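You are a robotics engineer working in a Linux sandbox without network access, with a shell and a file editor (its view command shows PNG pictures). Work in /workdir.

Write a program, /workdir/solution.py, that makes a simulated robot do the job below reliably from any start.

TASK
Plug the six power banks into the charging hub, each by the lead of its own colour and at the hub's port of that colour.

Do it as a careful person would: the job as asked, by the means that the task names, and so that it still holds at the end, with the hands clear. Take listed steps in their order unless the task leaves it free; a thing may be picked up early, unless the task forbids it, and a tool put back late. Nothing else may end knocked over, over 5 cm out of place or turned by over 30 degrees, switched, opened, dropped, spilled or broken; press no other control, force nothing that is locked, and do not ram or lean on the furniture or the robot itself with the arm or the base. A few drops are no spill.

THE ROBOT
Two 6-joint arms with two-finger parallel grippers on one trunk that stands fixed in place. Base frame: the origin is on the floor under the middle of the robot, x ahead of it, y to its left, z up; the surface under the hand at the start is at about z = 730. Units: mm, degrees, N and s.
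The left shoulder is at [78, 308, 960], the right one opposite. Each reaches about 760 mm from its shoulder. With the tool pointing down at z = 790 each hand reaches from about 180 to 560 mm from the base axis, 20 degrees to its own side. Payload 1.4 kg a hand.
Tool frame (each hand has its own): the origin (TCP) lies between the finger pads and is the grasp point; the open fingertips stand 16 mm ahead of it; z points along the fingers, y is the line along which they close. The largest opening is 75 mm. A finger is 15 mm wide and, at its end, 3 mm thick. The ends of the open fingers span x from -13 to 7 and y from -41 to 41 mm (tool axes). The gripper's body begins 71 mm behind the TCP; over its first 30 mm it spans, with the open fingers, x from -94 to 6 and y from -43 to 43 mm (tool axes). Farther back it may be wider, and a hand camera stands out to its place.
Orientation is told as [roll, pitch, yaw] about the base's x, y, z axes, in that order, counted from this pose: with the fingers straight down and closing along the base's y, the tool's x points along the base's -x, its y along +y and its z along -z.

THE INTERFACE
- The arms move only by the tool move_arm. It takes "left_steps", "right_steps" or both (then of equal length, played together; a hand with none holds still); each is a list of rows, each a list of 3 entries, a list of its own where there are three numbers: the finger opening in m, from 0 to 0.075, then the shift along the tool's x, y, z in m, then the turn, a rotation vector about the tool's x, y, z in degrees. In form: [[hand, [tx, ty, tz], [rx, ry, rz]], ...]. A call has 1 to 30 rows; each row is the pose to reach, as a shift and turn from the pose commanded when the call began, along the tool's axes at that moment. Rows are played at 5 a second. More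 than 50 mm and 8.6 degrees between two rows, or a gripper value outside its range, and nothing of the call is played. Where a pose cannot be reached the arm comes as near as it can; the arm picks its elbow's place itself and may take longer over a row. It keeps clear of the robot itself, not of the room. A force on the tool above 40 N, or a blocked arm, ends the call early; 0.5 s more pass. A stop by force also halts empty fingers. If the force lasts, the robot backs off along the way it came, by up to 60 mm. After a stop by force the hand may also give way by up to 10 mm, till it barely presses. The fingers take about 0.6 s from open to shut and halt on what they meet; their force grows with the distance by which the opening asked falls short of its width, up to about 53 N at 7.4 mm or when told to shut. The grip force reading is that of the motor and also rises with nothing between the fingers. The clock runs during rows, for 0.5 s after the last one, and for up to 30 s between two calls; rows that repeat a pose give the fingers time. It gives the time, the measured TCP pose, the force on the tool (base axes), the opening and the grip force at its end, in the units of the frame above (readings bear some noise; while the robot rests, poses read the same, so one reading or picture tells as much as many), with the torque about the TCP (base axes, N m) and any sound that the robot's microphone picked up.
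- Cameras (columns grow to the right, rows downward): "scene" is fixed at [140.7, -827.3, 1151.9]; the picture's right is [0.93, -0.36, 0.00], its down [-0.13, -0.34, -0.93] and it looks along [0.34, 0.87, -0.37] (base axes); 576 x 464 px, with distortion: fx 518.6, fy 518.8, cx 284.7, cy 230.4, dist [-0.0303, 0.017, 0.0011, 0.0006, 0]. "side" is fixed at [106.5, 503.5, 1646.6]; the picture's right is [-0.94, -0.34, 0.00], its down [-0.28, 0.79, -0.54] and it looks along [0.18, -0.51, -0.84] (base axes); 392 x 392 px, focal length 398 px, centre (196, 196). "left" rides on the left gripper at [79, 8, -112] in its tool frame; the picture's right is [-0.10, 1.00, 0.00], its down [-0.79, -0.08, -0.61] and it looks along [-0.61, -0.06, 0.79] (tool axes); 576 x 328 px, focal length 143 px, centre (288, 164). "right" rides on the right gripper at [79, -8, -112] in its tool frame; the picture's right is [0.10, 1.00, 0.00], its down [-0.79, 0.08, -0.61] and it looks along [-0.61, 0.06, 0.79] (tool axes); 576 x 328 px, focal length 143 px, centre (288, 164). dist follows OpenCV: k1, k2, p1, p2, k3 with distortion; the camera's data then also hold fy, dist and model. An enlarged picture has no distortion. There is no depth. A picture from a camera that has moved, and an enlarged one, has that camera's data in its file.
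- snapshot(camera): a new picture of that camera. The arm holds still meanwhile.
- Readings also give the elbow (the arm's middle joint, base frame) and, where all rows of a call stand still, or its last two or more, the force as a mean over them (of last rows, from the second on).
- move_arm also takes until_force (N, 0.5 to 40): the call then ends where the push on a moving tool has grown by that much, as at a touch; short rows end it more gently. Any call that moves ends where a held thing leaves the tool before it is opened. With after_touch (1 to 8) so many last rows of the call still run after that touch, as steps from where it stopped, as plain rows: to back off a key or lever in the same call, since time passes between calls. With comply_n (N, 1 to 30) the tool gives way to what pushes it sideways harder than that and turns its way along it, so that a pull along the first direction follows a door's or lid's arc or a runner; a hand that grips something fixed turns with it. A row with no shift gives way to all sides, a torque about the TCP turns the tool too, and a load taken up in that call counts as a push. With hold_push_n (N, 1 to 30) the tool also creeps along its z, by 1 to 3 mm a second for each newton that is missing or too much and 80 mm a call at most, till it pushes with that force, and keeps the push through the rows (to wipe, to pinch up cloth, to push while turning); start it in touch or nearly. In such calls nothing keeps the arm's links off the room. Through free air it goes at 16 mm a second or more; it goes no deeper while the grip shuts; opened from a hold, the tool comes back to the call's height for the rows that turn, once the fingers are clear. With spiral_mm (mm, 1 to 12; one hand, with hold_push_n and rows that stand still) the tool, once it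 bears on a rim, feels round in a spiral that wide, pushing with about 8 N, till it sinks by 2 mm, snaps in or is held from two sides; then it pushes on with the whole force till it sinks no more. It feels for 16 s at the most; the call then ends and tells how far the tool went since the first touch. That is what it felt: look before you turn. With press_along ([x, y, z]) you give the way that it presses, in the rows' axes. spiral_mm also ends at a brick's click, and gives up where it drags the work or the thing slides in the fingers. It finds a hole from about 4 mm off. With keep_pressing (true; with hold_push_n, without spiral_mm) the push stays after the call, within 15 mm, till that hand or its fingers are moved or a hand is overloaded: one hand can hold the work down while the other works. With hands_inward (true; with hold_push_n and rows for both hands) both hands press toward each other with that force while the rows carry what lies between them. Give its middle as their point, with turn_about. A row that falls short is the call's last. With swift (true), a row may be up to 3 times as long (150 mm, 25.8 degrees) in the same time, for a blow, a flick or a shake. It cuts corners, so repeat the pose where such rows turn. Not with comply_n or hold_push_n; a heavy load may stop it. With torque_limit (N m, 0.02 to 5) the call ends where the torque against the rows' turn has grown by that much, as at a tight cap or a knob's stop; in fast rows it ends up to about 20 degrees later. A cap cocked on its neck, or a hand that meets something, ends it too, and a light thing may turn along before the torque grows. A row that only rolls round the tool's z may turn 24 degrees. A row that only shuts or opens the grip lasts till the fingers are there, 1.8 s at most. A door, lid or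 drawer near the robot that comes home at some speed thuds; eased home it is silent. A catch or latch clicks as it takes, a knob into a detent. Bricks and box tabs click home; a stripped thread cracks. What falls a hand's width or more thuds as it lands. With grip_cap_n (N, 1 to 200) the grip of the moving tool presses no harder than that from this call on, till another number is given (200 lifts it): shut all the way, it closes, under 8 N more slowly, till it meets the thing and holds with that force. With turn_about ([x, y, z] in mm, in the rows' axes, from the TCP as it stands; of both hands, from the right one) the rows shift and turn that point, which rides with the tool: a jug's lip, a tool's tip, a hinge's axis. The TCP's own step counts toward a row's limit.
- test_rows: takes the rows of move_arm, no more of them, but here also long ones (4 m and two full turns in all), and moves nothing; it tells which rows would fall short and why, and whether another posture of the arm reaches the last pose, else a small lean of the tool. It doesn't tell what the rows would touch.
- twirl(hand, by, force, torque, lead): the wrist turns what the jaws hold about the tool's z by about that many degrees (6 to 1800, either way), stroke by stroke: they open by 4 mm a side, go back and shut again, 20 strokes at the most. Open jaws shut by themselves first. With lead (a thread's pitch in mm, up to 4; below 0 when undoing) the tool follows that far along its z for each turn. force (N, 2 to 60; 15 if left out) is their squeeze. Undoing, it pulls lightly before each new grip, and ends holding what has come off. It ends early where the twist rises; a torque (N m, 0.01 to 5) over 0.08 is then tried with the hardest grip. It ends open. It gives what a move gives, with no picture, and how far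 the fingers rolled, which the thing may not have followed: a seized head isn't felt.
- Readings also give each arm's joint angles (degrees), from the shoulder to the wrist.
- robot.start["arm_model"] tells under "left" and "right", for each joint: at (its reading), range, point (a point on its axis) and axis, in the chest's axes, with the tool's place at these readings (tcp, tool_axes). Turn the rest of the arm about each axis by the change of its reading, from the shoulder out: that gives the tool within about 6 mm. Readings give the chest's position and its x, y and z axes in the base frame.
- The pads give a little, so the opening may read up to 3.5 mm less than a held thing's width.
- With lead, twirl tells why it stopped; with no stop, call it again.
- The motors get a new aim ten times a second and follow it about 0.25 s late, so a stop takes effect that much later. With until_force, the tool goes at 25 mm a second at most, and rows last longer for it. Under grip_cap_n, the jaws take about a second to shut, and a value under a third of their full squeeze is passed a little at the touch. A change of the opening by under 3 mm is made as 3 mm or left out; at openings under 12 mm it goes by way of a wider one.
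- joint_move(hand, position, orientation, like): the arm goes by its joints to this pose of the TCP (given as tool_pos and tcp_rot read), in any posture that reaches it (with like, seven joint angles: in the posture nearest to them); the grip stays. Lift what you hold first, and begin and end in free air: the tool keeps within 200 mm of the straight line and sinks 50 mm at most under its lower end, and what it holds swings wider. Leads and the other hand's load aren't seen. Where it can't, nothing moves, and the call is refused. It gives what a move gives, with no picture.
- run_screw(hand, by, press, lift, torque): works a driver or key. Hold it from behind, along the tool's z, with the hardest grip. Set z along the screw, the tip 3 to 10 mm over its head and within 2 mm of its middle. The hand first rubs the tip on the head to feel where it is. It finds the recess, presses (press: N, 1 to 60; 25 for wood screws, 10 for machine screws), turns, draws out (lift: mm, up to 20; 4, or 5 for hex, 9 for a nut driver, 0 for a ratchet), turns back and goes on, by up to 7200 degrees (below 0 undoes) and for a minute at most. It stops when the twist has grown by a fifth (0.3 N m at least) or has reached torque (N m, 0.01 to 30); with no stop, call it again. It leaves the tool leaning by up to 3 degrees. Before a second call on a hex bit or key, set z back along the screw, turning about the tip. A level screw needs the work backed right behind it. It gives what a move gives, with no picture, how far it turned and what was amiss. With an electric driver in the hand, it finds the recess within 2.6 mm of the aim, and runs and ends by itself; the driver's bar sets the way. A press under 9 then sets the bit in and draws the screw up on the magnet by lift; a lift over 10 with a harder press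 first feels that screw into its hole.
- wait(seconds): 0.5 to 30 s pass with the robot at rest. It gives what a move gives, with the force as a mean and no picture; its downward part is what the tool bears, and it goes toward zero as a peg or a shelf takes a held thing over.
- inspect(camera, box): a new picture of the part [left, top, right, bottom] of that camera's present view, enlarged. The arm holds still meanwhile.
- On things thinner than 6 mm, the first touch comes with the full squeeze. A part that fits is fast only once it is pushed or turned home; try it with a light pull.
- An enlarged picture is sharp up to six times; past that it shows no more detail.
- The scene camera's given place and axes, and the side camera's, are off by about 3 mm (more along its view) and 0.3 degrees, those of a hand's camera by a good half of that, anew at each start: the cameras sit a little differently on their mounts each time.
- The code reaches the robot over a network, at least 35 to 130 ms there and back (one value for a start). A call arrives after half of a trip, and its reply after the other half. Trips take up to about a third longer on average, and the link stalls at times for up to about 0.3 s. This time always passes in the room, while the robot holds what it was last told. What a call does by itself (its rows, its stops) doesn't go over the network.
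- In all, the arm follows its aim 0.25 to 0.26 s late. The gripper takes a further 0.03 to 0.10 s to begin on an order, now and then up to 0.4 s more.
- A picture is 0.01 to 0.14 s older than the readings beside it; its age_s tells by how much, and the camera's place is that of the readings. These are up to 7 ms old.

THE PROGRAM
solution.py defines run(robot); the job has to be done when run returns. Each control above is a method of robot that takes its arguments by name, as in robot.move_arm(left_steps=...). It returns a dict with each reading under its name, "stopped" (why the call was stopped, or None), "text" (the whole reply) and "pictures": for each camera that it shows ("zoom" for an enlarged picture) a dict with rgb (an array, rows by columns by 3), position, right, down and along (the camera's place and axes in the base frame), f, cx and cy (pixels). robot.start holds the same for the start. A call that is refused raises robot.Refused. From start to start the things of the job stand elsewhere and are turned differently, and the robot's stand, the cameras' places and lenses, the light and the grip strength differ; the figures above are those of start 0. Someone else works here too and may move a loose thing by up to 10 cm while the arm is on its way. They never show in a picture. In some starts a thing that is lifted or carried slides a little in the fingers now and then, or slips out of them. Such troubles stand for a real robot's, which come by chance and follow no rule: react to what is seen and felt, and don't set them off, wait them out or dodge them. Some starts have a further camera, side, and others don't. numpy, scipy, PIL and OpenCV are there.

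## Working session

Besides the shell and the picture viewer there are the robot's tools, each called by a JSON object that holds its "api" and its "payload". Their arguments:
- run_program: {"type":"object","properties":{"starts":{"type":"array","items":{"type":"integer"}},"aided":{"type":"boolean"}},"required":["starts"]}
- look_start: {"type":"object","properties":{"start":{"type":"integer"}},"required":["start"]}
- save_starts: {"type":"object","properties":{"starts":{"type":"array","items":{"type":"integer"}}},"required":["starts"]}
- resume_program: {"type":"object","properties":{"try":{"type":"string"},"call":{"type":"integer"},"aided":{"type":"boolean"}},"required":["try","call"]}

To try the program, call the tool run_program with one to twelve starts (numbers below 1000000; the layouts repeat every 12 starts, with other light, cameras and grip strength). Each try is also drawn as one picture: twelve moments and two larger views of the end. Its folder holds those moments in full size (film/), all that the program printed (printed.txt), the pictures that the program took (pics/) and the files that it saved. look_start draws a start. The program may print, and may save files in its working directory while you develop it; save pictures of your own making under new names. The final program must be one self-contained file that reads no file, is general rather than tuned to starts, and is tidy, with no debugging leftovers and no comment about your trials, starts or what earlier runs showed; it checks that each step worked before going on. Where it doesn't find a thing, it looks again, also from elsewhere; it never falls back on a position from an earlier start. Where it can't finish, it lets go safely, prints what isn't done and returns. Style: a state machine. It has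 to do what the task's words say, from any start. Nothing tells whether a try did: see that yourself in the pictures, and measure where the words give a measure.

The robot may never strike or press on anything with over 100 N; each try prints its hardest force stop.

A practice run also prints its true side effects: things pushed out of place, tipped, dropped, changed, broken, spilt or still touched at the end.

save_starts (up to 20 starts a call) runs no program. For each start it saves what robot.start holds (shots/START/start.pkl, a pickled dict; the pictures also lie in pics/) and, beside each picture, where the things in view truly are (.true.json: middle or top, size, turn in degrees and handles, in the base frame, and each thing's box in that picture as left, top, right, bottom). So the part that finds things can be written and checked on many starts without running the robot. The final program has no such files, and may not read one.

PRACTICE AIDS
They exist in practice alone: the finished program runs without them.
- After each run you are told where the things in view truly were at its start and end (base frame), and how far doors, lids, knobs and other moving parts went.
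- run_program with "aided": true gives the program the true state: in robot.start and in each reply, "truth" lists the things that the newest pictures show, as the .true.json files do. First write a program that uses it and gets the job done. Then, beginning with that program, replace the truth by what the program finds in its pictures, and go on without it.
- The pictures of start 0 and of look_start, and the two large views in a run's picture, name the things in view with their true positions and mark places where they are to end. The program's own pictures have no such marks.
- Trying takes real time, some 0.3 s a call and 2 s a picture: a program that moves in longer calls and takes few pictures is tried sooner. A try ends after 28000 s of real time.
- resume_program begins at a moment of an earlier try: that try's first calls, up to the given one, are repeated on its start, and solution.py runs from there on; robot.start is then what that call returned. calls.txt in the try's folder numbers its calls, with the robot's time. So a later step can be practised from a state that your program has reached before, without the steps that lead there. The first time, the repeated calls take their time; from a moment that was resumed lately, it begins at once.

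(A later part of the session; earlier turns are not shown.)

```bash
cd /workdir && cat src/h_job.py
```

```text
# ---------------------------------------------------------------- the job

CARRY_HEIGHT = 60.0
NARROW = 2.0
MOST_SETBACKS = 14  # after so many with one plug, it is left as it is
PATIENCE = 60  # after so many in all, the job is
AWKWARD = 5.0  # the cost of a grasp above which the plug is first tugged into the open
EMPTY = -99.0  # the depth that stands for a port with nothing in it


class End:
    """One end of a lead, with the port that it belongs in.

    plug is how it lies, if that is known, and place is where it last did. side is where it lay of the other end.
    tilts holds the arms that reach its port, each with the tilt of the fingers that it needs.
    shifted holds the arm and the place for each time that it has been laid down.
    views are the latest ones of its port from above, and out is how far they show its bank drawn out of the rack.
    """

    def __init__(self, colour, shape, port):
        self.colour, self.shape, self.port = colour, shape, np.array([0, port, PORT_HEIGHT])
        self.name = f'{COLOURS[colour]} {shape.name} plug'
        self.staged = pose((CARRY_HEIGHT - PORT_HEIGHT) * UP) @ self.at_port(-45)
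        self.plug = self.place = self.partner = None
        self.line, self.under, self.tilts, self.hook, self.side = [], {}, {}, 0, 1
        self.shifted, self.views, self.out = [], [], 0.0
        self.seated = self.pushed = False
        self.setbacks = self.moves = self.misgrips = self.repeats = 0

    def at_port(self, depth):
        """The plug's pose in line with its port, with its tip that far in."""
        return pose(self.port + [depth, 0, 0] - self.shape.tip)

    def port_grasp(self, depth, tilt):
        return Grasp(Plug(self.colour, self.shape, self.at_port(depth)), play=11, tilt=tilt)

    def at_ease(self, places):
        """The yaws that the plug takes at these places while the other end is in its port: away from the lead's bend."""
        apart = places[..., :2] - self.partner.port[:2] + [30, 0]
        sideways = np.arccos(np.minimum(norm(apart, axis=-1) / 400, 1)) * np.sign(apart[..., 1])
        return wrap(yaw_of(apart) - np.degrees(sideways))

    def swung(self, T):
        """How the plug that lies at T will lie once the other end is in its port."""
        if abs(T[1, 3] - self.partner.port[1]) < 70:
            return pose([45, 0, 0]) @ T
        return pose(T[:3, 3], euler(yaw=np.clip(self.at_ease(T[:3, 3]), -80, 80)))

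    def easy_side(self):
        """The side of the other end's port to which the plug can go without being twisted by its cable."""
        if abs(angles(self.plug.T)[2]) < 100:
            return np.sign(self.place[1] - self.partner.port[1])
        turned = turning(self.line)
        return self.side if abs(turned) < 45 else np.sign(turned * (180 - abs(turned)))

    def muddled(self):
        """Whether this is a loose lead that had better be laid anew: covered, back to front, looped or doubled."""
        ends = self, self.partner
        if self.partner.seated or self.moves + self.partner.moves > 3:
            return False
        return (any(end.under or abs(angles(end.plug.T)[2]) > 115 or abs(turning(end.line)) > 300 for end in ends if end.plug)
                or all(end.plug for end in ends) and norm(self.place - self.partner.place) < 16)

    def outward(self, place):
        """How far a place lies to the side of the middle of this lead's two ports. At the ports it is 1."""
        a, b = self.port[1], self.partner.port[1]
        return abs(2 * place[1] - a - b) / abs(a - b)

    def hampers(self, other):
        """How much it hampers the other plug if this lead goes first: by its bow, on its way, or by lying beneath."""
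        if other.place is None:
            return 0
        bow = np.interp(self.outward(other.place), [0, 0.3, 0.9, 1.2], [210, 160, 95, 0])
        harm = np.clip((other.place[0] + bow) / 50 + 0.5, 0, 1) * (0.5 if self.outward(other.port) > 1 else 0.2)
        if not self.seated and self.place is not None:
            harm += 0.1 * ((self.place[1] - other.place[1]) * (self.port[1] - other.place[1]) < 0)
            harm += np.interp(self.under[other.colour], [0, 45, 56], [0.6, 1, 2]) if other.colour in self.under else 0
        return harm

    def follow(self, plan, ends):
        """Follows the cable from the plug, and finds the last step at which each other lead lies on it.

        hook is the last of these where it would wrap round that lead and drag it along on the way to its port.
        """
        self.line = plan.follow(self.colour, flat(self.plug.T)) if self.plug else []
        covers = plan.covers(self.colour, self.line[:64])
        self.under = {colour: step for step, colour in covers.items()}
        around = {end.colour for end in ends if end.seated and end.outward(self.port) < 1}
        self.hook = max((step for step, colour in covers.items() if colour not in around and 4 < step < 45
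                         and norm(self.line[step] - self.port) > 200 and self.moves < 3), default=0)

    def depth_in(self, view):
        """How far the plug is in its port, by where a view from above shows the back of its body; None if it doesn't."""
        length, width, height = self.shape.half
        u, v, places = cells(drawn(self.out) @ self.at_port(self.shape.seated) @ pose([-length, 0, 0.8 - height]),
                             (-11, 10), (-width - 4, width + 4), 0.25)
        kinds = view.kinds_at(places, [])
        own = kinds == self.colour
        wide = own.sum(1) * 0.25 > width + 3.3
        if wide.sum() < 10:
            return EMPTY if (kinds[(u > 0) & (abs(v) < width)] == BARE).mean() > 0.8 else None
        back = wide.argmax()
        middle = np.median(v[back:back + 16][own[back:back + 16]])
        return self.shape.seated + u[back, 0] - 1.2 if back and abs(middle) < 3 else None

    def depths(self):
        return [depth for view in self.views if (depth := self.depth_in(view)) is not None]

    def votes(self):
        """How many more of its views show the plug home than show it short of that."""
        return sum(1 if depth > self.shape.seated - 1.8 - 0.7 * self.repeats else -1 for depth in self.depths())


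class Job:
    """The state machine. Each state is a method that does one step, checks it and returns the next state."""

    def __init__(self, robot):
        self.robot = robot
        self.arms = [Arm(robot, side) for side in ('left', 'right')]
        self.station = Station(self.arms)
        self.ends = []
        self.arm = self.end = self.plan = self.grasp = self.tug = self.drop = None
        self.held = self.lead = self.seat_view = self.marks = None
        self.setbacks = self.tries = 0
        self.reviewed, self.regripped = True, False

    def run(self):
        state = self.survey
        state = self.__dict__.pop('resumed', state)  #D
        while state and self.setbacks < PATIENCE + 3:
            checkpoint(self, state)  #D
            try:
                state = state()
            except (Trouble, self.robot.Refused, IndexError, ValueError) as trouble:
                print(f'{self.end.name if self.end else state.__name__}: {trouble}')
                dbg('TROUBLE', trouble, '' if isinstance(trouble, Trouble) else traceback.format_exc())  #D
                self.setbacks += 1
                if self.end:
                    self.end.setbacks += 1
                state = self.recover
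        self.report()

    def report(self):
        missing = [end.name for end in self.ends if not end.seated]
        if not self.ends:
            print('Not done: the hub and the banks were not found, so nothing is plugged in.')
        elif missing:
            print('Not done. Not in their ports:', ', '.join(missing))
        else:
            print('All six banks are plugged into the hub.')

    # ---- helpers

    def park(self, arm):
        arm.opening = OPEN
        arm.move(inv(arm.station) @ tool([330, arm.sign * 400, 930], 10), pace=45, rest=0)

    def use(self, arm):
        """Makes this the working arm, with the other one out of its way."""
        for other in self.arms:
            if other is not arm and self.arm is not arm:
                self.park(other)
        self.arm = arm
        return arm

    def nearer_arm(self, y):
        """The arm on whose side that place lies. Near the middle, the working arm will do."""
        side = carry(self.arms[0].station, [0, y, 0])[1]
        return self.arm if self.arm and self.arm.sign * side > -100 else self.arms[int(side < 0)]

    def open_ends(self):
        return [end for end in self.ends if not end.seated and end.setbacks + end.moves / 2 < MOST_SETBACKS]

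    def next_ends(self):
        """The open ends of the lead that has been begun, or else all of them."""
        ends = self.open_ends()
        return ([end for end in ends if self.end in (end, end.partner)]
                or [end for end in ends if end.partner.seated and end.setbacks < 4] or ends)

    def solids(self):
        return FURNITURE + [carry(end.at_port(end.shape.seated), end.shape.bounds) for end in self.ends if end.seated]

    def chart(self, view):
        self.plan = Plan(view, self.solids(), [end.colour for end in self.ends if end.seated], self.plan)
        return self.plan

    def look_down(self, place, tilt=None):
        """Goes to a standpoint over the table, and gives the plan with what shows from there."""
        tilt = np.interp(place[0], [-220, -120, -60, -40], [-15, -3, -3, 12]) if tilt is None else tilt
        arm = self.use(self.nearer_arm(place[1]))
        arm.offsets, arm.opening = arm.usual_offsets, OPEN
        arm.move(arm.within_reach(tool(place, tilt)), pace=45)
        view = arm.look(carry(arm.where(), [0, 0, place[2]]) * [1, 1, 0] - [5, 0, 0], 2)
        arm.register(view, self.station.parts())
        return self.chart(view)

    def assign(self, plan, ends):
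        """Gives each of these ends the surest plug of its kind so far. Of two at one place, only the surer counts."""
        for colour in {end.colour for end in ends}:
            for plug, end in product(plan.plugs(colour), ends):
                if (end.colour, end.shape) == (colour, plug.shape) and (not end.plug or plug.trust > end.plug.trust):
                    end.plug, end.place = plug, plug.T[:3, 3]
        for end in ends:
            twin = end.partner in ends and end.partner.plug
            if end.plug and twin and norm(end.place - end.partner.place) < 10 and end.plug.trust <= twin.trust:
                end.plug = None

    def can_take(self, arm, grasp, T=None, spare=0):
        return (all(arm.reserve(grasp.tool_pose(height, grasp.sweep, T)) >= spare for height in (0, CARRY_HEIGHT))
                and arm.room(grasp.tool_pose(0, grasp.sweep, T), grasp.opening, self.solids()) > 3)

    def can_serve(self, end, T, spare=0):
        """Whether an arm that reaches that end's port could take its plug at the pose T."""
        plug = Plug(end.colour, end.shape, T)
        return any(self.can_take(arm, Grasp(plug, tilt=tilt), spare=spare) for arm, tilt in end.tilts.items())

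    def shifts(self, first, poses):
        """How many of a lead's plugs, lying at these poses, would have to be shifted if that end went first."""
        second = first.partner
        return 2 - self.can_serve(first, poses[first]) - self.can_serve(second, second.swung(poses[second]))

    def hidden_course(self):
        """The course of the lead whose plug doesn't show, starting from the tip at which that plug must be."""
        colour, other = self.end.colour, self.end.partner
        line = self.plan.follow(colour, flat(other.plug.T)) if other.plug and not other.seated else []
        line = line if len(line) > 70 else self.plan.course(colour)
        if len(line) < 20:
            raise Trouble('its lead does not show')
        tips = line[[0, -1]]
        if other.seated or other.plug:
            likely = norm(tips - (other.port if other.seated else other.place), axis=1)
        else:
            lumpy = 12 * self.plan.density(self.plan.kind == colour, 7)
            likely = np.minimum(astray(tips) / 10, 3) + self.plan.at(tips, self.plan.crowding(colour) + lumpy)
        return line if likely[0] > likely[1] else line[::-1]

    def berths(self, hoist):
        """That hoist, to places that keep the lead off the others, and its plugs well away from plugged ones."""
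        end, plan = hoist.end, self.plan
        crowding = plan.crowding(end.colour)
        danger = 2 * crowding + 60 * plan.density(plan.plugged, 28)
        legs = np.linspace(hoist.plugs * [0, 1, 0], hoist.plugs, 12)
        costs = {}
        for x, y, yaw in product(range(-330, -229, 20), range(-280, 281, 20), range(-75, 76, 15)):
            berth = pose([x, y, 0], euler(yaw=yaw))
            places = carry(berth, np.r_[hoist.plugs - [20, 0, 0], hoist.plugs + [5, 0, 0]])
            costs[x, y, yaw] = (plan.at(places, danger).mean() + plan.at(carry(berth, legs), crowding).mean()
                                + astray(places).max() / 6 + abs(yaw) / 30 + abs(y - hoist.spot[1, 3]) / 150)
        for x, y, yaw in sorted(costs, key=costs.get)[:100]:
            berth = pose([x, y, 0], euler(yaw=yaw))
            poses = {each: berth @ pose(at + each.shape.half * UP) for each, at in zip((end, end.partner), hoist.plugs)}
            cost = hoist.cost + costs[x, y, yaw] + 1.2 * min(self.shifts(first, poses) for first in poses)
            for turned in EITHER_WAY:
                yield Hoist(end, hoist.spot @ turned, hoist.bend, hoist.plugs, hoist.covered, cost, berth)

    def uppermost(self):
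        """The ends of the loose lead at hand and of those on it, in the order in which their leads are best hoisted.

        A lead that crosses the hoisted one near its own plug slides off, but one that does so with its bend is dragged.
        """
        end = self.end
        loose = [other for other in self.open_ends() if other.plug and not other.partner.seated]
        on_it = self.plan.covers(end.colour, end.line).values()
        rivals = [other for other in loose if other is end.partner or other.colour in on_it]
        for other in rivals:
            other.follow(self.plan, self.ends)

        def burden(each):
            dragged = [min((norm(each.line[step] - other.place) for other in loose if other.colour == colour), default=60)
                       for step, colour in self.plan.covers(each.colour, each.line).items()]
            return max(dragged, default=0) + 40 * (each.colour != end.colour) + 90 * (not each.plug) + 60 * (len(each.line) < 80)

        dbg('  burdens', ' '.join('%s%s:%d/%d' % (COLOURS[e.colour][0], e.shape.name[0].upper(), burden(e), len(e.line)) for e in [end] + rivals))  #D
        return sorted([end] + rivals, key=burden)

    def ways_to_take(self):
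        """The grasps that are not too awkward, each with its arm, best first. The arms take turns at shifting a plug."""
        end, chance = self.end, np.random.default_rng(self.setbacks)
        costs = {(grasp, arm): grasp.cost() + end.misgrips * (1.5 + chance.random())
< truncated lines 282-652 >
...lf.pull

    def pull(self):
        """Pulls the cable along its way, and lets go of it. The light grip slips before a caught lead is torn out."""
        arm, tug = self.arm, self.tug
        *path, above = tug.path(arm)
        arm.move(*path, lead=self.lead, pace=12)
        slipped = arm.gap < 0.4
        dbg('  pulled', arm.gap)  #D
        arm.grip(tug.OPENING)
        arm.move(above, pace=25, rest=0)
        if slipped:
            raise Trouble('its cable slipped out of the fingers')
        self.end.misgrips, tug.end.place = 0, tug.landing
        if isinstance(tug, Hoist):
            tug.end.partner.place = tug.landing
            self.end = self.end if tug.end.colour == self.end.colour else None
        return self.scan

    def hover(self):
        """Brings the fingers over the plug, and measures its place from there."""
        arm, grasp = self.arm, self.grasp
        self.end.misgrips += 1
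        arm.offsets, arm.opening = arm.usual_offsets, NARROW
        arm.move(grasp.tool_pose(90, grasp.sweep), grasp.tool_pose(48, grasp.sweep))
        self.lead = 0.8 * (arm.joints(grasp.tool_pose(48, grasp.sweep)) - arm.q)
        arm.register(arm.look(carry(arm.where(), [0, 0, 30]), 2), self.station.parts())
        self.measure_lying(steady=False)
        return self.descend

    def descend(self):
        """Lowers the fingers round the plug. They open only just above it, so that no cable gets between them."""
        arm, grasp = self.arm, self.grasp
        above = grasp.tool_pose(14, grasp.sweep)
        for attempt in range(4):
            arm.move(*[grasp.tool_pose(30, grasp.sweep)] * (attempt > 0), above, lead=self.lead, pace=8)
            self.lead = self.lead + 0.7 * (arm.joints(above) - arm.q)
            error = carry(inv(grasp.frame()), arm.fingertips()) - [grasp.sweep, 0, 14]
            dbg('  err', error)  #D
            if (abs(error[:2]) < [3, (grasp.opening - grasp.width) / 6]).all():
                break
        arm.grip(grasp.opening)
        if grasp.sweep:
            arm.move(grasp.tool_pose(0, grasp.sweep), grasp.tool_pose(0, -3), lead=self.lead, pace=5, rest=0)
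        arm.move(grasp.tool_pose(-2), lead=self.lead, pace=4)
        return self.take

    def take(self):
        """Makes sure that the plug lies between the fingers, and shuts them. One that is caught askew is only shifted."""
        arm, grasp, plug = self.arm, self.grasp, self.grasp.plug
        ahead, height = 0, -2
        for attempt in range(5):
            error = self.measure_lying(steady=True)
            if abs(error[1]) > (grasp.opening - grasp.width) / 2 + 2.5:
                raise Trouble('a finger came down on it')
            if attempt == 4 or (abs(error[0]) < 3 and error[2] < 3):
                break
            clear = grasp.tool_pose(5 + attempt, ahead)
            ahead, height = np.clip(ahead - 0.8 * error[0], -14, 14), height - np.clip(error[2] - 1.5, 0, 3)
            arm.move(clear, grasp.tool_pose(5 + attempt, ahead), grasp.tool_pose(height, ahead), lead=self.lead, pace=4)
        off = inv(grasp.frame()) @ arm.where()
        arm.grip(0)
        dbg('  gap', arm.gap, carry(inv(grasp.frame()), arm.fingertips()))  #D
        if not self.holding_flat():
            arm.look(plug.T[:3, 3], 4)  #D
            if not 6 < arm.gap < grasp.width + 3.5 * (grasp.clutter() < 1.5):
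                raise Trouble(f'the fingers shut to {arm.gap:.0f} mm on it')
            self.drop = self.any_place(askew=True)
        self.end.misgrips, self.tries, self.regripped = 0, 0, False
        squared = pose(off[:3, 3] * [1, 0, 1], tool((0, 0, 0), np.degrees(np.arcsin(off[0, 2])))[:3, :3])
        self.held = inv(grasp.frame() @ squared) @ pose(plug.T[:3, 3], euler(0, *angles(plug.T)[1:]))
        return self.lift

    def lift(self):
        """Draws the plug out from under other cables, and raises it."""
        arm, grasp = self.arm, self.grasp
        back = pose(-grasp.snag() * flat(grasp.plug.T)[:3, 0])
        if grasp.snag():
            arm.move(back @ grasp.tool_pose(4), pace=10, rest=0)
        arm.move(back @ grasp.tool_pose(CARRY_HEIGHT), pace=15, rest=0)
        self.check_grip()
        return self.offer if self.drop is None else self.shift

    def shift(self):
        """Lays the plug on its free place, drawing its cable straight behind it.

        One that changes sides is first swung out wide, to undo the loop. One that is turned far comes in from high up,
        so that the bend falls behind it. One that is held on edge is tipped.
        """
        arm, grasp, end = self.arm, self.grasp, self.end
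        sides = np.sign(np.array([grasp.plug.T[1, 3], self.drop[1, 3]]) - end.partner.port[1])
        height = np.interp(abs(angles(inv(self.drop) @ flat(grasp.plug.T))[2]), [30, 90], [40, 190])
        grasp.plug.T = self.drop
        if end.partner.seated and sides[0] != sides[1]:
            self.travel(arm.within_reach(pose([0, 120 * sides[1], 0]) @ grasp.tool_pose(CARRY_HEIGHT)))
        self.travel(arm.within_reach(arm.leaning(pose(-0.6 * height * self.drop[:3, 0]) @ grasp.tool_pose(height))))
        hanging = -carry(grasp.tool_pose(0) @ self.held, end.shape.bounds)[:, 2].min()
        down = grasp.tool_pose(max(hanging - 3, -1))
        if arm.gap < grasp.width - 2.5:
            down = pose(7 * UP) @ self.drop @ pose(axes=euler(35 * (-1) ** end.moves)) @ inv(self.drop) @ down
        arm.move(pose(14 * UP) @ down, pace=15, rest=0)
        arm.move(down, pace=6)
        arm.grip(grasp.width + 14)
        arm.move(pose(30 * UP) @ down, grasp.tool_pose(90), rest=0)
        end.moves, end.place = end.moves + 1, self.drop[:3, 3]
        end.shifted.append((arm, end.place))
        return self.scan

    def offer(self):
        """Measures the held plug before a port of another colour, and brings it in front of its own.

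        An earlier push may have drawn its bank out of the rack. So it then comes in level, which slides that back.
        """
        arm, end = self.arm, self.end
        ports = np.array([other.port[1] - end.port[1] for other in self.ends if other is not end])
        aside = ports[(abs(ports) - 0.35 * arm.sign * ports).argmin()]
        self.travel(pose([0, aside, 0]) @ end.staged @ inv(self.held))
        registered = arm.register(arm.look(end.port + [0, aside / 2, 0], 2.2), self.station.parts())
        self.seat_view = arm.look((arm.where() @ self.held)[:3, 3], 6), arm.where()
        if not (self.measure_held([(0, 0, rise) for rise in (-3, 0, 3)], (-16, -8, 0, 8, 16)) and self.sits_well()):
            dbg('  BAD SEAT')  #D
            self.drop = self.any_place()
            return self.shift
        arm.move(end.staged @ inv(self.held), pace=15, rest=0)
        depths = (-58, 0, 0, -22) if end.pushed and end.shape is SMALL else (-22,)
        arm.move(*[pose(3 * UP) @ end.at_port(depth) @ inv(self.held) for depth in depths], pace=10)
        if not (self.sight_port() or registered):
            return self.withdraw
        self.lead = np.zeros(6)
        self.touch((-16, -12, -10, -8, -6, -6), ())
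        self.lead = self.joints_at(-6) - arm.q
        arm.register(arm.look(end.port, 2.6), self.marks, (3, 1.5, 0.7), least=45)
        return self.align

    def align(self):
        """Touches the port with the tip again and again, each time aiming off by the last error.

        The touches also tell how far the plug is from the camera. A tip that stays put in spite of a new aim is
        already held by the port's mouth.
        """
        arm, end = self.arm, self.end
        aside = np.array([(0, 0, 0), (0, 0, 0), (0, 0, 0.9), (0, 0, -0.9)][self.tries])
        last = last_lead = None
        for touch in range(10):
            self.touch((-12, -12, -10, -8, -6, -4, -2, 0, 2), (1, 1) if touch else (3, 3, 1, 1))
            error = self.tip_offset() - aside
            if error[0] < -8:
                raise Trouble('something is in the way of its port')
            if abs(error[1:]).max() > 8:
                break
            if last is not None and norm(error - last) < 0.35 and abs(error[1:]).max() < 3.5:
                self.lead = last_lead
                dbg('  go stuck', error)  #D
                return self.push
            ray = end.port - (arm.where() @ arm.mount)[:3, 3]
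            nearer = -ray / ray[0] * (error[0] - 0.5) * (0.4 if touch and abs(error[0]) < 1.5 else 0.9)
            self.held = inv(arm.where()) @ pose(nearer) @ arm.where() @ self.held
            if norm(nearer) > 1.5:
                self.measure_held([(0, 0, 0)], [0])
            last, last_lead = carry(arm.where() @ self.held, end.shape.tip) - end.port - aside, self.lead
            if abs(last[1:]).max() < 0.9 + 0.07 * touch and (touch == 0 or error[0] < 1.8):
                dbg('  go', last)  #D
                return self.push
            self.lead = self.lead + 0.6 * (arm.joints(pose(-last * [0, 1, 1]) @ arm.where()) - arm.q)
        return self.withdraw

    def push(self):
        """Pushes the plug till it snaps home, and once more if it stays short of the stop.

        One that is far in without a snap is let go of and looked at. Any other is drawn out.
        """
        arm, end = self.arm, self.end
        end.pushed, self.reviewed = True, False
        arm.sounds.discard('snap')
        for _ in range(2):
            self.press(2, end.shape.force)
            end.seated = 'snap' in arm.sounds
            depth = self.tip_offset()[0]
            dbg('  F', end.shape.force)  #D
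            if not 2 < depth < end.shape.seated - 0.3:
                break
        if end.seated or self.regripped or depth > end.shape.seated - 2.5:
            return self.release
        self.press(-10, -14 if depth > 2 else -5)
        return self.withdraw

    def withdraw(self):
        """Takes the plug back from its port, to offer it again. An arm that has to stretch soon leaves it to the other."""
        arm, end = self.arm, self.end
        arm.move(end.at_port(-25) @ inv(self.held), end.staged @ inv(self.held), pace=10, rest=0)
        self.tries += 1
        stretched = end.tilts[arm] > min(end.tilts.values())
        if self.tries < (2 if stretched else 4):
            return self.offer
        if stretched:
            del end.tilts[arm]
        raise Trouble('it does not go into its port')

    def release(self):
        """Takes the load off the plug in its port, and lets go of it."""
        arm, end = self.arm, self.end
        arm.move(end.at_port(self.depth()) @ inv(self.held), lead=self.lead, rest=1)
        arm.grip(2 * end.shape.half[1] + 10)
        arm.move(pose([0, 0, 25]) @ arm.where(), pose([-10, 0, 70]) @ arm.where(), pace=18, rest=0)
        return self.scan if end.seated else self.review

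    def review(self):
        """Looks at the ports, more often where a plug doesn't seem home, and goes back to such a plug."""
        self.end = self.drop = self.held = None
        ends = sorted((end for end in self.ends if end.pushed), key=lambda end: -self.arm.sign * end.port[1])
        for end in ends:
            end.views, end.out = [], 0.0
        for end in ends:
            for y in end.port[1] + np.array([-15, 15, 0, -8, 8]):
                if -3 < end.votes() < 2:
                    self.look_down([-30, y, 130], -3)
                    view = self.arm.look([-25, y, PORT_HEIGHT], 3)
                    for other in ends:
                        other.views += [view] * bool(abs(other.port[1] - y) < 95)
            if end.shape is SMALL and end.votes() < 2:
                end.out = self.station.drawn_out(end.views, end.colour)
        dbg('review', ' '.join(COLOURS[e.colour][0] + e.shape.name[0].upper() + str(np.array(e.depths()) - e.shape.seated) + 'OUT%d' % e.out * bool(e.out) for e in ends))  #D
        self.reviewed = True
        for arm in self.arms:
            arm.sounds.clear()
        for end in ends:
            end.seated = end.votes() > (-3 if end.seated else 1)
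        for end in ends:
            amiss = end.out > 8 and end.repeats < 2 if end.seated else end in self.open_ends()
            if amiss and (depth := np.median(end.depths() or [EMPTY])) > -3:
                end.repeats, end.moves = end.repeats + 1, end.moves + 1
                self.end, self.grasp, self.reviewed = end, end.port_grasp(depth, TILTS[0]), False
                self.use(max(self.arms, key=lambda arm: arm.reserve(self.grasp.tool_pose(0))))
                return self.regrip
        return self.scan

    def regrip(self):
        """Takes hold of a plug that is in its port but not home, and slides its bank back if that has come out."""
        arm, grasp, out = self.arm, self.grasp, self.end.out
        arm.offsets, arm.opening, self.lead, self.tries = arm.usual_offsets, grasp.opening, np.zeros(6), 0
        above, near, *steps = (drawn(out) @ grasp.tool_pose(height) for height in (70, 35, 24, 16, 0))
        arm.move(above, near)
        self.marks = self.station.parts({self.end.colour: out})
        if not arm.register(arm.look(self.end.port, 2.4), self.marks, least=40):
            raise Trouble('its port does not show')
        for step in steps:
            arm.move(step, lead=self.lead, pace=5)
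            self.lead = self.lead + 0.7 * (arm.joints(step) - arm.q)
        arm.grip(0)
        dbg('  gap', arm.gap, carry(inv(drawn(out) @ grasp.frame()), arm.fingertips()))  #D
        if not self.holding_flat():
            raise Trouble(f'the fingers shut to {arm.gap:.0f} mm on it')
        self.held, self.regripped = inv(arm.where()) @ drawn(out) @ grasp.plug.T, True
        if out:
            arm.move(pose([-out, 0, 0]) @ grasp.tool_pose(0), grasp.tool_pose(0), lead=self.lead, pace=5)
            self.marks = self.station.parts()
        return self.push

    def recover(self):
        """Gets clear. A plug that was on its way to its port is laid on a free place; any other is let go of."""
        arm = self.arm
        carried = self.end and self.held is not None and not (self.end.seated or self.regripped) and self.holding()
        if carried and arm.fingertips()[2] > 12 and self.depth() < 1.5:
            back = pose([min(-90 - arm.fingertips()[0], 0), 0, 0]) @ arm.where()
            if self.drop is None:
                self.drop = self.any_place()
                arm.move(back, pose([0, 0, CARRY_HEIGHT - arm.fingertips()[2]]) @ back, pace=10, rest=0)
                return self.shift
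            arm.move(back, pose([0, 0, 5 - arm.fingertips()[2]]) @ back, pace=10)
        self.end = None
        arm.grip(min(arm.gap + 12, OPEN))
        arm.move(pose([0, 0, max(110 - arm.where()[2, 3], 0)]) @ arm.where(), pace=20, rest=0)
        if self.setbacks >= (PATIENCE if self.ends else 8):
            return self.finish
        return self.scan if self.ends else self.survey

    def finish(self):
        for arm in self.arms:
            self.park(arm)


def run(robot):
    Job(robot).run()
```

```bash
cd /workdir && sed -n 276,660p src/h_job.py
```

```text
        return sorted([end] + rivals, key=burden)

    def ways_to_take(self):
        """The grasps that are not too awkward, each with its arm, best first. The arms take turns at shifting a plug."""
        end, chance = self.end, np.random.default_rng(self.setbacks)
        costs = {(grasp, arm): grasp.cost() + end.misgrips * (1.5 + chance.random())
                 for arm in self.arms for grasp in grasps(end.plug, end.tilts.get(arm, TILTS[0]))}

        def rank(way):
            grasp, arm = way
            detour = 2 * (arm not in end.tilts) + 1.5 * sum(arm is other for other, _ in end.shifted)
            return costs[way] + detour * (not (grasp.firm and arm in end.tilts)) + 0.01 * (arm is not self.arm)

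        return ((grasp, arm) for grasp, arm in sorted(costs, key=rank)
                if costs[grasp, arm] < AWKWARD + min(end.moves, 4) + 2 * end.partner.seated and self.can_take(arm, grasp))

    def ways_to_free(self):
        """The ways to get the plug into the open, best first. A loose lead is hoisted if it can be, else tugged."""
        end, chance = self.end, np.random.default_rng(self.setbacks)

        def rank(way):
            return way.cost + min(end.setbacks, 3) * chance.random()

        def reached(hoist):
            return any(arm.reserve(hoist.tool_pose(70, hoist.spot @ turned)) >= 0
                       for arm, turned in product(self.arms, EITHER_WAY))

        for each in self.uppermost() if end.moves < 6 and not end.partner.seated else []:
            lifts = [hoist for hoist in hoists(self.plan, each) if hoist.cost < 8 and reached(hoist)]
            for hoist in sorted(lifts, key=rank)[:4]:
                yield from sorted(self.berths(hoist), key=rank)
        yield from sorted((tug for tug in tugs(self.plan, end)[:600] if tug.cost < 8 or not end.hook), key=rank)

    def can_follow(self, arm, tug):
        path = [tug.tool_pose(70), tug.tool_pose(0)] + tug.path(arm)
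        return (all(arm.reserve(T) >= 0 and arm.room(T, tug.OPENING, self.solids()) > 3 for T in path[:2] + path[:1:-1])
                and self.use(arm).can_go(*path))

    def way_down(self, settled):
        """A pose near that one in which the working arm can lay the plug down, or None."""
        arm, grasp = self.arm, self.grasp
        for off in (0, -20, 20, -40, 40):
            place = settled @ pose(axes=euler(yaw=off))
            halfway = between(grasp.tool_pose(CARRY_HEIGHT), grasp.tool_pose(CARRY_HEIGHT, T=place), 0.5)
            if self.can_take(arm, grasp, place) and arm.reserve(halfway) >= 0:
                return place
        return None

    def free_place(self, askew=False):
        """A level pose for the plug on a new and clear part of the table, where a serving arm can take it again.

        A plug lies flat only while its cable is at ease. So a loose lead is drawn along behind it, and the end of a
        plugged one stays on its side of the other end, unless it is askew: then it goes back to where it first lay.
        Near the other end it is apt to spring farther round, and should be within reach even so.
        """
        end = self.end
        x, y = np.mgrid[-236:-64:12, -280:281:14].reshape(2, -1)
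        places, start, anchor = np.stack([x, y], 1), self.grasp.plug.T[:2, 3], end.partner.port[:2]
        if end.partner.seated:
            side, easy, span = end.side if askew else end.easy_side(), end.at_ease(places), norm(places - anchor, axis=1)
            strain = np.clip(6 - (y - anchor[1]) * side / 12, 0, 10) + np.maximum(span - 330, 0) / 20
            spring = np.interp(span, [270, 310], [28, 6]) * np.sign(y - anchor[1])
        else:
            bend = end.line[:55][-1, :2]
            easy, spring = yaw_of(places - bend), 0 * x
            strain = np.maximum(norm(start - bend) - 15 - norm(places - bend, axis=1), 0) / 15
            if end.partner.plug:
                strain += np.maximum(35 - KDTree(np.linspace(end.partner.place[:2], bend)).query(places)[0], 0) / 6
        crowding, ahead = self.plan.crowding(end.colour), heading(easy)[:, :2]
        costs = (self.plan.at(places, crowding) + self.plan.at(places + 20 * ahead, crowding) / 2 + strain
                 + norm(places - start, axis=1) / 120
                 + sum(np.clip(3 - norm(places - tried[:2], axis=1) / 25, 0, 2) for _, tried in end.shifted))
        least, found = np.inf, None
        for i in sorted(np.flatnonzero(self.arm.spans(places)), key=costs.item)[:250]:
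            settled = pose([*places[i], end.shape.half[2]], euler(yaw=easy[i]))
            if costs[i] < least and self.can_serve(end, settled, spare=4):
                cost = costs[i] + 3 * (not self.can_serve(end, settled @ pose(axes=euler(yaw=spring[i]))))
                if cost < least and (place := self.way_down(settled)) is not None:
                    least, found = cost, place
        return found

    def any_place(self, askew=False):
        """A free place for the plug, or else the one that it came from."""
        place, plug = self.free_place(askew), self.grasp.plug
        return pose(plug.shape.half * UP) @ flat(plug.T) if place is None else place

    def travel(self, goal):
        """Carries the plug to a tool pose, in an arch that keeps its lead off the others."""
        start = self.arm.where()
        rise = pose(np.clip(norm(goal[:2, 3] - start[:2, 3]) / 2 - 20, 0, 90) * UP)
        self.arm.move(*[self.arm.within_reach(rise @ between(start, goal, share)) for share in (0.25, 0.85)], goal, pace=25)
        self.check_grip()

    def holding(self):
        return self.arm.opening == 0 and self.arm.gap > 6

    def holding_flat(self):
        """Whether the fingers are shut on the plug's two sides, and on nothing else."""
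        return -2.5 < self.arm.gap - self.grasp.width < 0.3

    def check_grip(self):
        if not self.holding():
            raise Trouble('it is no longer in the fingers')

    def measure_lying(self, steady):
        """Measures the plug under the fingers, and gives where they are from their spot.

        It is tried as it was last seen, then as raised or rolled by a cable, then as shifted, and at last as all of that.
        """
        plug = self.grasp.plug
        expected, view = plug.T, self.arm.look(plug.T[:3, 3], 5)
        ray = plug.plan.view.T[:3, 3] - expected[:3, 3]
        raised = np.outer((0, 6, 12), ray / ray[2] @ expected[:3, :3])
        guesses = [([(0, 0, 0), (4, 0, 0), (-4, 0, 0)], [0], [0], 0.25)] * steady + [
            ([(0, 0, 0), (0, 0, 3)], (0, 9)), (raised, (0, 10), (-40, 0, 40, 90)), (raised, (-24, 24)),
            (product(range(-16, 17, 8), range(-12, 13, 6), [0]),), (product((-6, 0, 6), (-5, 0, 5), (5, 11)), [8], (-65, -30, 30, 65))]
        share, best = 0, expected
        for guess in guesses:
            if share < (0.55 if guess is guesses[-1] else 0.72):
                plug.T = expected
                share, best = max((share, best), (plug.search(view, *guess), plug.T), key=lambda found: found[0])
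        plug.T = best
        error = carry(inv(self.grasp.frame()), self.arm.fingertips())
        dbg('  lying %.2f' % share, plug.T[:3, 3] - expected[:3, 3], plug.T[2, 3].round(1), angles(plug.T), 'corner', error, mark(view, plug))  #D
        if share < SHOWN or not -10 < plug.T[2, 3] < 30:
            raise Trouble('it is not where it was seen')
        return error

    def measure_held(self, shifts, pitches):
        """Finds how the plug sits in the fingers, by the picture that was taken for this."""
        view, hand = self.seat_view
        plug = Plug(self.end.colour, self.end.shape, hand @ self.held, lying=False)
        share = plug.search(view, shifts, pitches)
        change = inv(hand @ self.held) @ plug.T  #D
        self.held = inv(hand) @ plug.T
        dbg('  held %.2f' % share, change[:3, 3], angles(change), 'gap', self.arm.gap, 'seat', self.seat(), mark(view, plug))  #D
        return share >= SHOWN

    def seat(self):  #D
        off = Grasp(Plug(self.end.colour, self.end.shape, pose()), tilt=self.grasp.tilt).tool_pose(0) @ self.held  #D
        return np.r_[off[:3, 3], angles(off)]  #D
  #D
    def sits_well(self):
        """Whether the plug sits square in the fingers, and far enough ahead of them to go home."""
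        end = self.end
        off = Grasp(Plug(end.colour, end.shape, pose()), tilt=self.grasp.tilt).tool_pose(0) @ self.held
        finger = carry(end.at_port(end.shape.seated) @ inv(self.held), fingers(self.arm.gap)[0])
        return (self.holding_flat() and off[0, 3] < 8 and (abs(angles(off)) < [8, 17, 8]).all()
                and finger[finger[:, 2] < 50, 0].max() < 1)

    def sight_port(self):
        """Looks at the port, and settles the marks by which it is found: the hub, and the banks where they are now."""
        arm, end = self.arm, self.end
        view = arm.look(end.port - [0, 0, 5], 3)
        arm.register(view, self.station.parts(), (3, 1.5, 0.7), least=35)
        self.marks = self.station.parts({other.colour: self.station.drawn_out([view], other.colour) for other in self.ends
                                         if other.shape is SMALL and other.pushed and 0 < norm(other.port - end.port) < 100})
        shown = arm.register(view, self.marks, (2, 1, 0.6), least=35)
        dbg('  sighted', shown, '#%d' % view.n)  #D
        return shown

    def tip_offset(self):
        """Looks at the port, and gives where the held plug's tip is from its mouth."""
        arm = self.arm
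        self.check_grip()
        view = arm.look(self.end.port - [0, 0, 5], 3)
        ok = arm.register(view, self.marks, (2, 1, 0.6), least=35)
        offset = carry(arm.where() @ self.held, self.end.shape.tip) - self.end.port
        dbg('  tip', offset, mark(view, Plug(self.end.colour, self.end.shape, arm.where() @ self.held)), '' if ok else 'UNREG')  #D
        return offset

    def depth(self):
        """How far the held plug's tip is past the line of the ports."""
        return carry(self.arm.where() @ self.held, self.end.shape.tip)[0]

    def joints_at(self, depth):
        """The joint angles that put the held plug in line with its port, with its tip that far in."""
        return self.arm.joints(self.end.at_port(depth) @ inv(self.held))

    def touch(self, depths, force):
        """Draws the tip back, and brings it up to the port through these depths, in the end with a light force."""
        arm = self.arm
        sway = np.eye(6)[0] * np.sign(self.joints_at(-12) - self.joints_at(0)) * 0.7
        aims = [self.joints_at(depth) + self.lead + sway * np.clip(-depth / 4 - 2, 0, 1) for depth in depths]
        push = arm.lead_for([1, 0, 0], self.end.port)
        arm.play([arm.chain.forward(q) for q in aims + [aims[-1] + push * each for each in force]])

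    def press(self, depth, force):
        """Aims the tip at that depth, and lets a force along the port rise and fall again.

        The force points a little down, which keeps a bank in its rack.
        """
        q, lead = self.joints_at(depth) + self.lead, self.arm.lead_for([force, 0, -0.13 * max(force, 0)], self.end.port)
        shares = (0.15, 0.3, 0.45, 0.6, 0.7, 0.8, 0.9, 1, 1, 0.8, 0.6, 0.4, 0.2, 0.1, 0.1)
        self.arm.play([self.arm.chain.forward(q + lead * share) for share in shares], may_stall=True)

    # ---- states

    def survey(self):
        """Finds the hub, calibrates both arms by it, and finds the banks."""
        station = self.station
        for y, x in ((-20, 400), (-140, 400), (80, 400), (-80, 330), (40, 330), (-260, 380)):
            if station.hub_colours is None:
                arm = self.use(self.arms[1])
                arm.move(arm.within_reach(inv(arm.station) @ tool([x, y, 900], 30)))
                station.sight(arm, arm.look(carry(inv(arm.station), [x + 140, y, 750]), 1.6))
        if station.hub_colours is None:
            raise Trouble('the hub does not show')
        higher = 15 * self.setbacks
        for arm in self.arms[::-1]:
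            self.use(arm)
            seen = 0
            for x, y, z, tilt, yaw in ((-70, 60, 120, 35, 0), (-90, 20, 90, 40, 15), (-90, 200, 130, 25, -20)):
                arm.move(arm.within_reach(tool([x, arm.sign * y, z + higher], tilt, arm.sign * yaw)))
                seen += station.sight(arm, arm.look([0, 0, 25], 2))
            if seen < 2:
                raise Trouble(f'the hub does not show from the {arm.side}')
            for y in (200, 240):
                arm.move(arm.within_reach(tool([-90, arm.sign * y, 130 + higher], 30)))
                view = arm.look([0, arm.sign * 160, 30], 2)
                arm.register(view, hub_parts(station.hub_colours))
                station.sight_banks(view)
                if sum(arm.sign * port > 0 for port in station.bank_ports.values()) == 3:
                    break
        if len(station.bank_ports) < len(COLOURS):
            raise Trouble('not all banks show')
        for port, colour in zip(HUB_PORTS, station.hub_colours):
            pair = End(colour, LARGE, port), End(colour, SMALL, station.bank_ports[colour])
            pair[0].partner, pair[1].partner = pair[::-1]
            self.ends += pair
        for end, arm, tilt in product(self.ends, self.arms, TILTS[::-1]):
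            if arm.reserve(end.port_grasp(end.shape.seated, tilt).tool_pose(0), bend=38) >= 0:
                end.tilts[arm] = tilt
        return self.scan

    def scan(self):
        """Looks over the table for the plugs that come next, and from more standpoints while no lead shows both."""
        self.held = self.plan = None
        if any('pop' in arm.sounds for arm in self.arms):
            return self.review
        sought, side = self.next_ends(), self.arm.sign
        standpoints = [(np.clip(end.place[0] + 10, -200, -80), end.place[1], 170)
                       for end in sought if end.place is not None and len(sought) < 3]
        standpoints += [(x, side * y, z) for x, z, ys in ((-120, 170, (200, 50, -50, -200)), (-230, 170, (-200, 0, 200)),
                                                         (-40, 130, (290, 140, 20, -100, -290))) for y in ys]
        for end in sought:
            end.plug = None
        for count, place in enumerate(standpoints):
            whole = [end.plug and (end.partner.plug or end.partner not in sought) for end in sought]
            if any(whole) if count > 6 else all(whole) and len(sought) < 3:
                break
            self.assign(self.look_down(place), sought)
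        for end in sought:
            end.follow(self.plan, self.ends)
            if end.partner in sought and len(end.line) > 75:
                end.side = np.sign(turning(end.line))
                end.partner.side = -end.side
        return self.choose

    def choose(self):
        """Picks the lead to go on with, so that none ends up under many others, and the end of it that goes first.

        An end that is hard to get at goes first, while the lead can still be tugged freely. Otherwise the large plug
        does, as the hub bears a pull better than a bank, unless that would strand or bury the small one.
        """
        sought = self.next_ends()
        if not sought:
            return self.finish if self.reviewed else self.review
        trouble = {end: min(grasp.cost() for grasp in grasps(end.plug)) if end.plug else 4 * AWKWARD for end in sought}
        leads = {end.colour: [each for each in sought if each.colour == end.colour] for end in sought}
        harm = np.zeros((len(COLOURS), len(COLOURS)))
        for end, other in product(self.ends, sought):
            harm[end.colour, other.colour] += end.colour != other.colour and end.hampers(other)
        done = [colour for colour in range(len(COLOURS)) if colour not in leads]

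        def cost(order):
            return (sum(harm[done + list(order[:i]), colour].sum() ** 2 for i, colour in enumerate(order))
                    + sum(min(trouble[end], 4) / 20 + 2 * max(end.setbacks - 2, 0) for end in leads[order[0]]))

        order = min(permutations(leads), key=cost)
        dbg('choose', ''.join(COLOURS[c][0] for c in order), ' '.join('%s%s(%s):%.1f%s' % (COLOURS[e.colour][0], e.shape.name[0].upper(), '%d,%d,%d' % (*e.plug.T[:2, 3], angles(e.plug.T)[2]) if e.plug else '-', trouble[e], ''.join(COLOURS[c][0] + str(n) for c, n in e.under.items())) for e in sought))  #D
        poses = {end: end.plug.T for end in leads[order[0]] if end.plug}
        self.end = end = max(leads[order[0]], key=lambda end: (
            max(trouble[end], AWKWARD), len(poses) == 2 and -self.shifts(end, poses),
            not (end.partner.plug and abs(end.partner.place[1] - end.port[1]) < 40), end.shape is LARGE))
        if end.plug and end.muddled():
            return self.trace
        if end.plug:
            return self.study
        return self.scan if len(leads) > 1 else self.review if end.pushed and not self.reviewed else self.trace

    def study(self):
        """Looks closely at the plug, and settles which arm takes it, how, and where to."""
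        end = self.end
        x, y = end.plug.T[:2, 3]
        self.look_down([min(x + 50, -30), y, 130], np.interp(x, [-120, -50], [-3, 12]))
        view = self.arm.look(end.plug.T[:3, 3] - 25 * end.plug.T[:3, 0], 3.5)
        near = [plug for plug in self.chart(view).plugs(end.colour) if plug.shape is end.shape]
        if not near:
            dbg('  lost', mark(view, end.plug))  #D
            end.plug, end.misgrips = None, end.misgrips + 1
            if end.misgrips > 1:
                return self.trace
            raise Trouble('it is not where it was seen')
        end.plug, end.place = near[0], near[0].T[:3, 3]
        dbg('  study', end.plug.T[:3, 3], angles(end.plug.T), '%.2f' % end.plug.trust, mark(view, end.plug))  #D
        end.follow(self.plan, self.ends)
        if end.hook or end.muddled():
            dbg('  hooked', end.hook)  #D
            return self.trace
        barren = set()
        for grasp, arm in self.ways_to_take():
            manner = arm, grasp.tilt, grasp.spot[0, 0] > 0
            if manner in barren:
                continue
            if arm not in end.tilts:
                for place in (-220, y / 3, 170), (-100, y / 3, 170):
                    self.look_down(place)
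            if self.use(arm).can_go(*(grasp.tool_pose(height, grasp.sweep) for height in (90, 0))):
                self.grasp, direct = grasp, grasp.firm and arm in end.tilts
                self.drop = None if direct else self.free_place()
                if direct or self.drop is not None:
                    dbg('  grasp', arm.side, 'firm' if grasp.firm else (grasp.spot[:2, 3], angles(grasp.spot)[2].round()), 'tilt %d' % grasp.tilt, 'play %d sweep %d cost %.1f snag %d shove %d' % (grasp.opening - grasp.width + .1, grasp.sweep, grasp.cost(), grasp.snag(), grasp.shove()), '' if self.drop is None else 'drop %s %d' % (self.drop[:2, 3], angles(self.drop)[2]))  #D
                    return self.hover
                barren.add(manner)
        dbg('  awkward %.1f' % min(grasp.cost() for grasp in grasps(end.plug)), len(barren))  #D
        return self.trace

    def trace(self):
        """Looks at the whole lead of a plug that is hidden or hard to get at, and settles how to tug it into the open."""
        end = self.end
        for y in [end.place[1]] if end.plug else self.arm.sign * np.array([170, -170, 0]):
            self.look_down([-220, y, 170])
            self.look_down([-90, y, 170])
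        end.follow(self.plan, self.ends)
        muddled = end.muddled()
        end.moves += 1
        if len(end.line) < 20:
            end.line, end.hook = self.hidden_course(), 0
        end.place = end.line[0]
        LOG[self.plan.view.n].update(line=end.line, plan=self.plan.kind)  #D
        for tug in self.ways_to_free():
            for arm in sorted(self.arms, key=lambda arm: arm is not self.nearer_arm(tug.spot[1, 3])):
                if self.can_follow(arm, tug):
                    self.tug = tug
                    dbg('  tug' if tug.way is not None else '  hoist', arm.side, tug.end.line[0, :2], tug.spot[:2, 3], tug.way[:2] if tug.way is not None else tug.berth[:2, 3], 'cost %.1f hook %d' % (tug.cost, end.hook), tug.landing[:2], '' if tug.way is not None else 'hang %d yaw %d>%d spot %d' % (tug.plugs[0, 0], angles(tug.bend)[2], angles(tug.berth)[2], angles(tug.spot)[2]), '#%d' % self.plan.view.n)  #D
                    return self.pinch
        if not (end.hook or muddled):
            raise Trouble('no hand can get at it')
        end.moves += 2
        return self.study

    def pinch(self):
        """Finds the cable from just above, and pinches it."""
        arm, tug = self.arm, self.tug
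        arm.offsets, arm.opening = arm.usual_offsets, tug.OPENING
        arm.move(tug.tool_pose(90), tug.tool_pose(45))
        self.lead = 0.8 * (arm.joints(tug.tool_pose(45)) - arm.q)
        plan = Plan(arm.look(tug.spot[:3, 3], 3), self.solids())
        for abreast in 1, 2:
            strands = [strand for strand in plan.strands(tug.end.colour, abreast) if norm((strand - tug.spot)[:3, 3]) < 18]
            if strands:
                break
        else:
            raise Trouble('its cable is not where it was seen')
        strand = min(strands, key=lambda each: norm((each - tug.spot)[:3, 3]) + 15 * abs(each[:3, 1] @ tug.spot[:3, 0]))
        off = carry(inv(strand), tug.spot[:3, 3])
        tug.spot = pose(carry(strand, off * [1, 0, 0]), tug.spot[:3, :3])
        arm.move(tug.tool_pose(20), lead=self.lead, pace=10)
        self.lead = self.lead + 0.7 * (arm.joints(tug.tool_pose(20)) - arm.q)
        arm.move(tug.tool_pose(-4), lead=self.lead, pace=6)
        arm.grip(0, 5 * tug.SQUEEZE)
        arm.grip(0, tug.SQUEEZE)
        dbg('  pinch', arm.gap, off, abreast, carry(inv(tug.spot), arm.fingertips()))  #D
        if not 0.4 < arm.gap < 2 + 3 * abreast:
            raise Trouble(f'the fingers shut to {arm.gap:.0f} mm on its cable')
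        return self.pull

    def pull(self):
        """Pulls the cable along its way, and lets go of it. The light grip slips before a caught lead is torn out."""
        arm, tug = self.arm, self.tug
        *path, above = tug.path(arm)
        arm.move(*path, lead=self.lead, pace=12)
        slipped = arm.gap < 0.4
        dbg('  pulled', arm.gap)  #D
```

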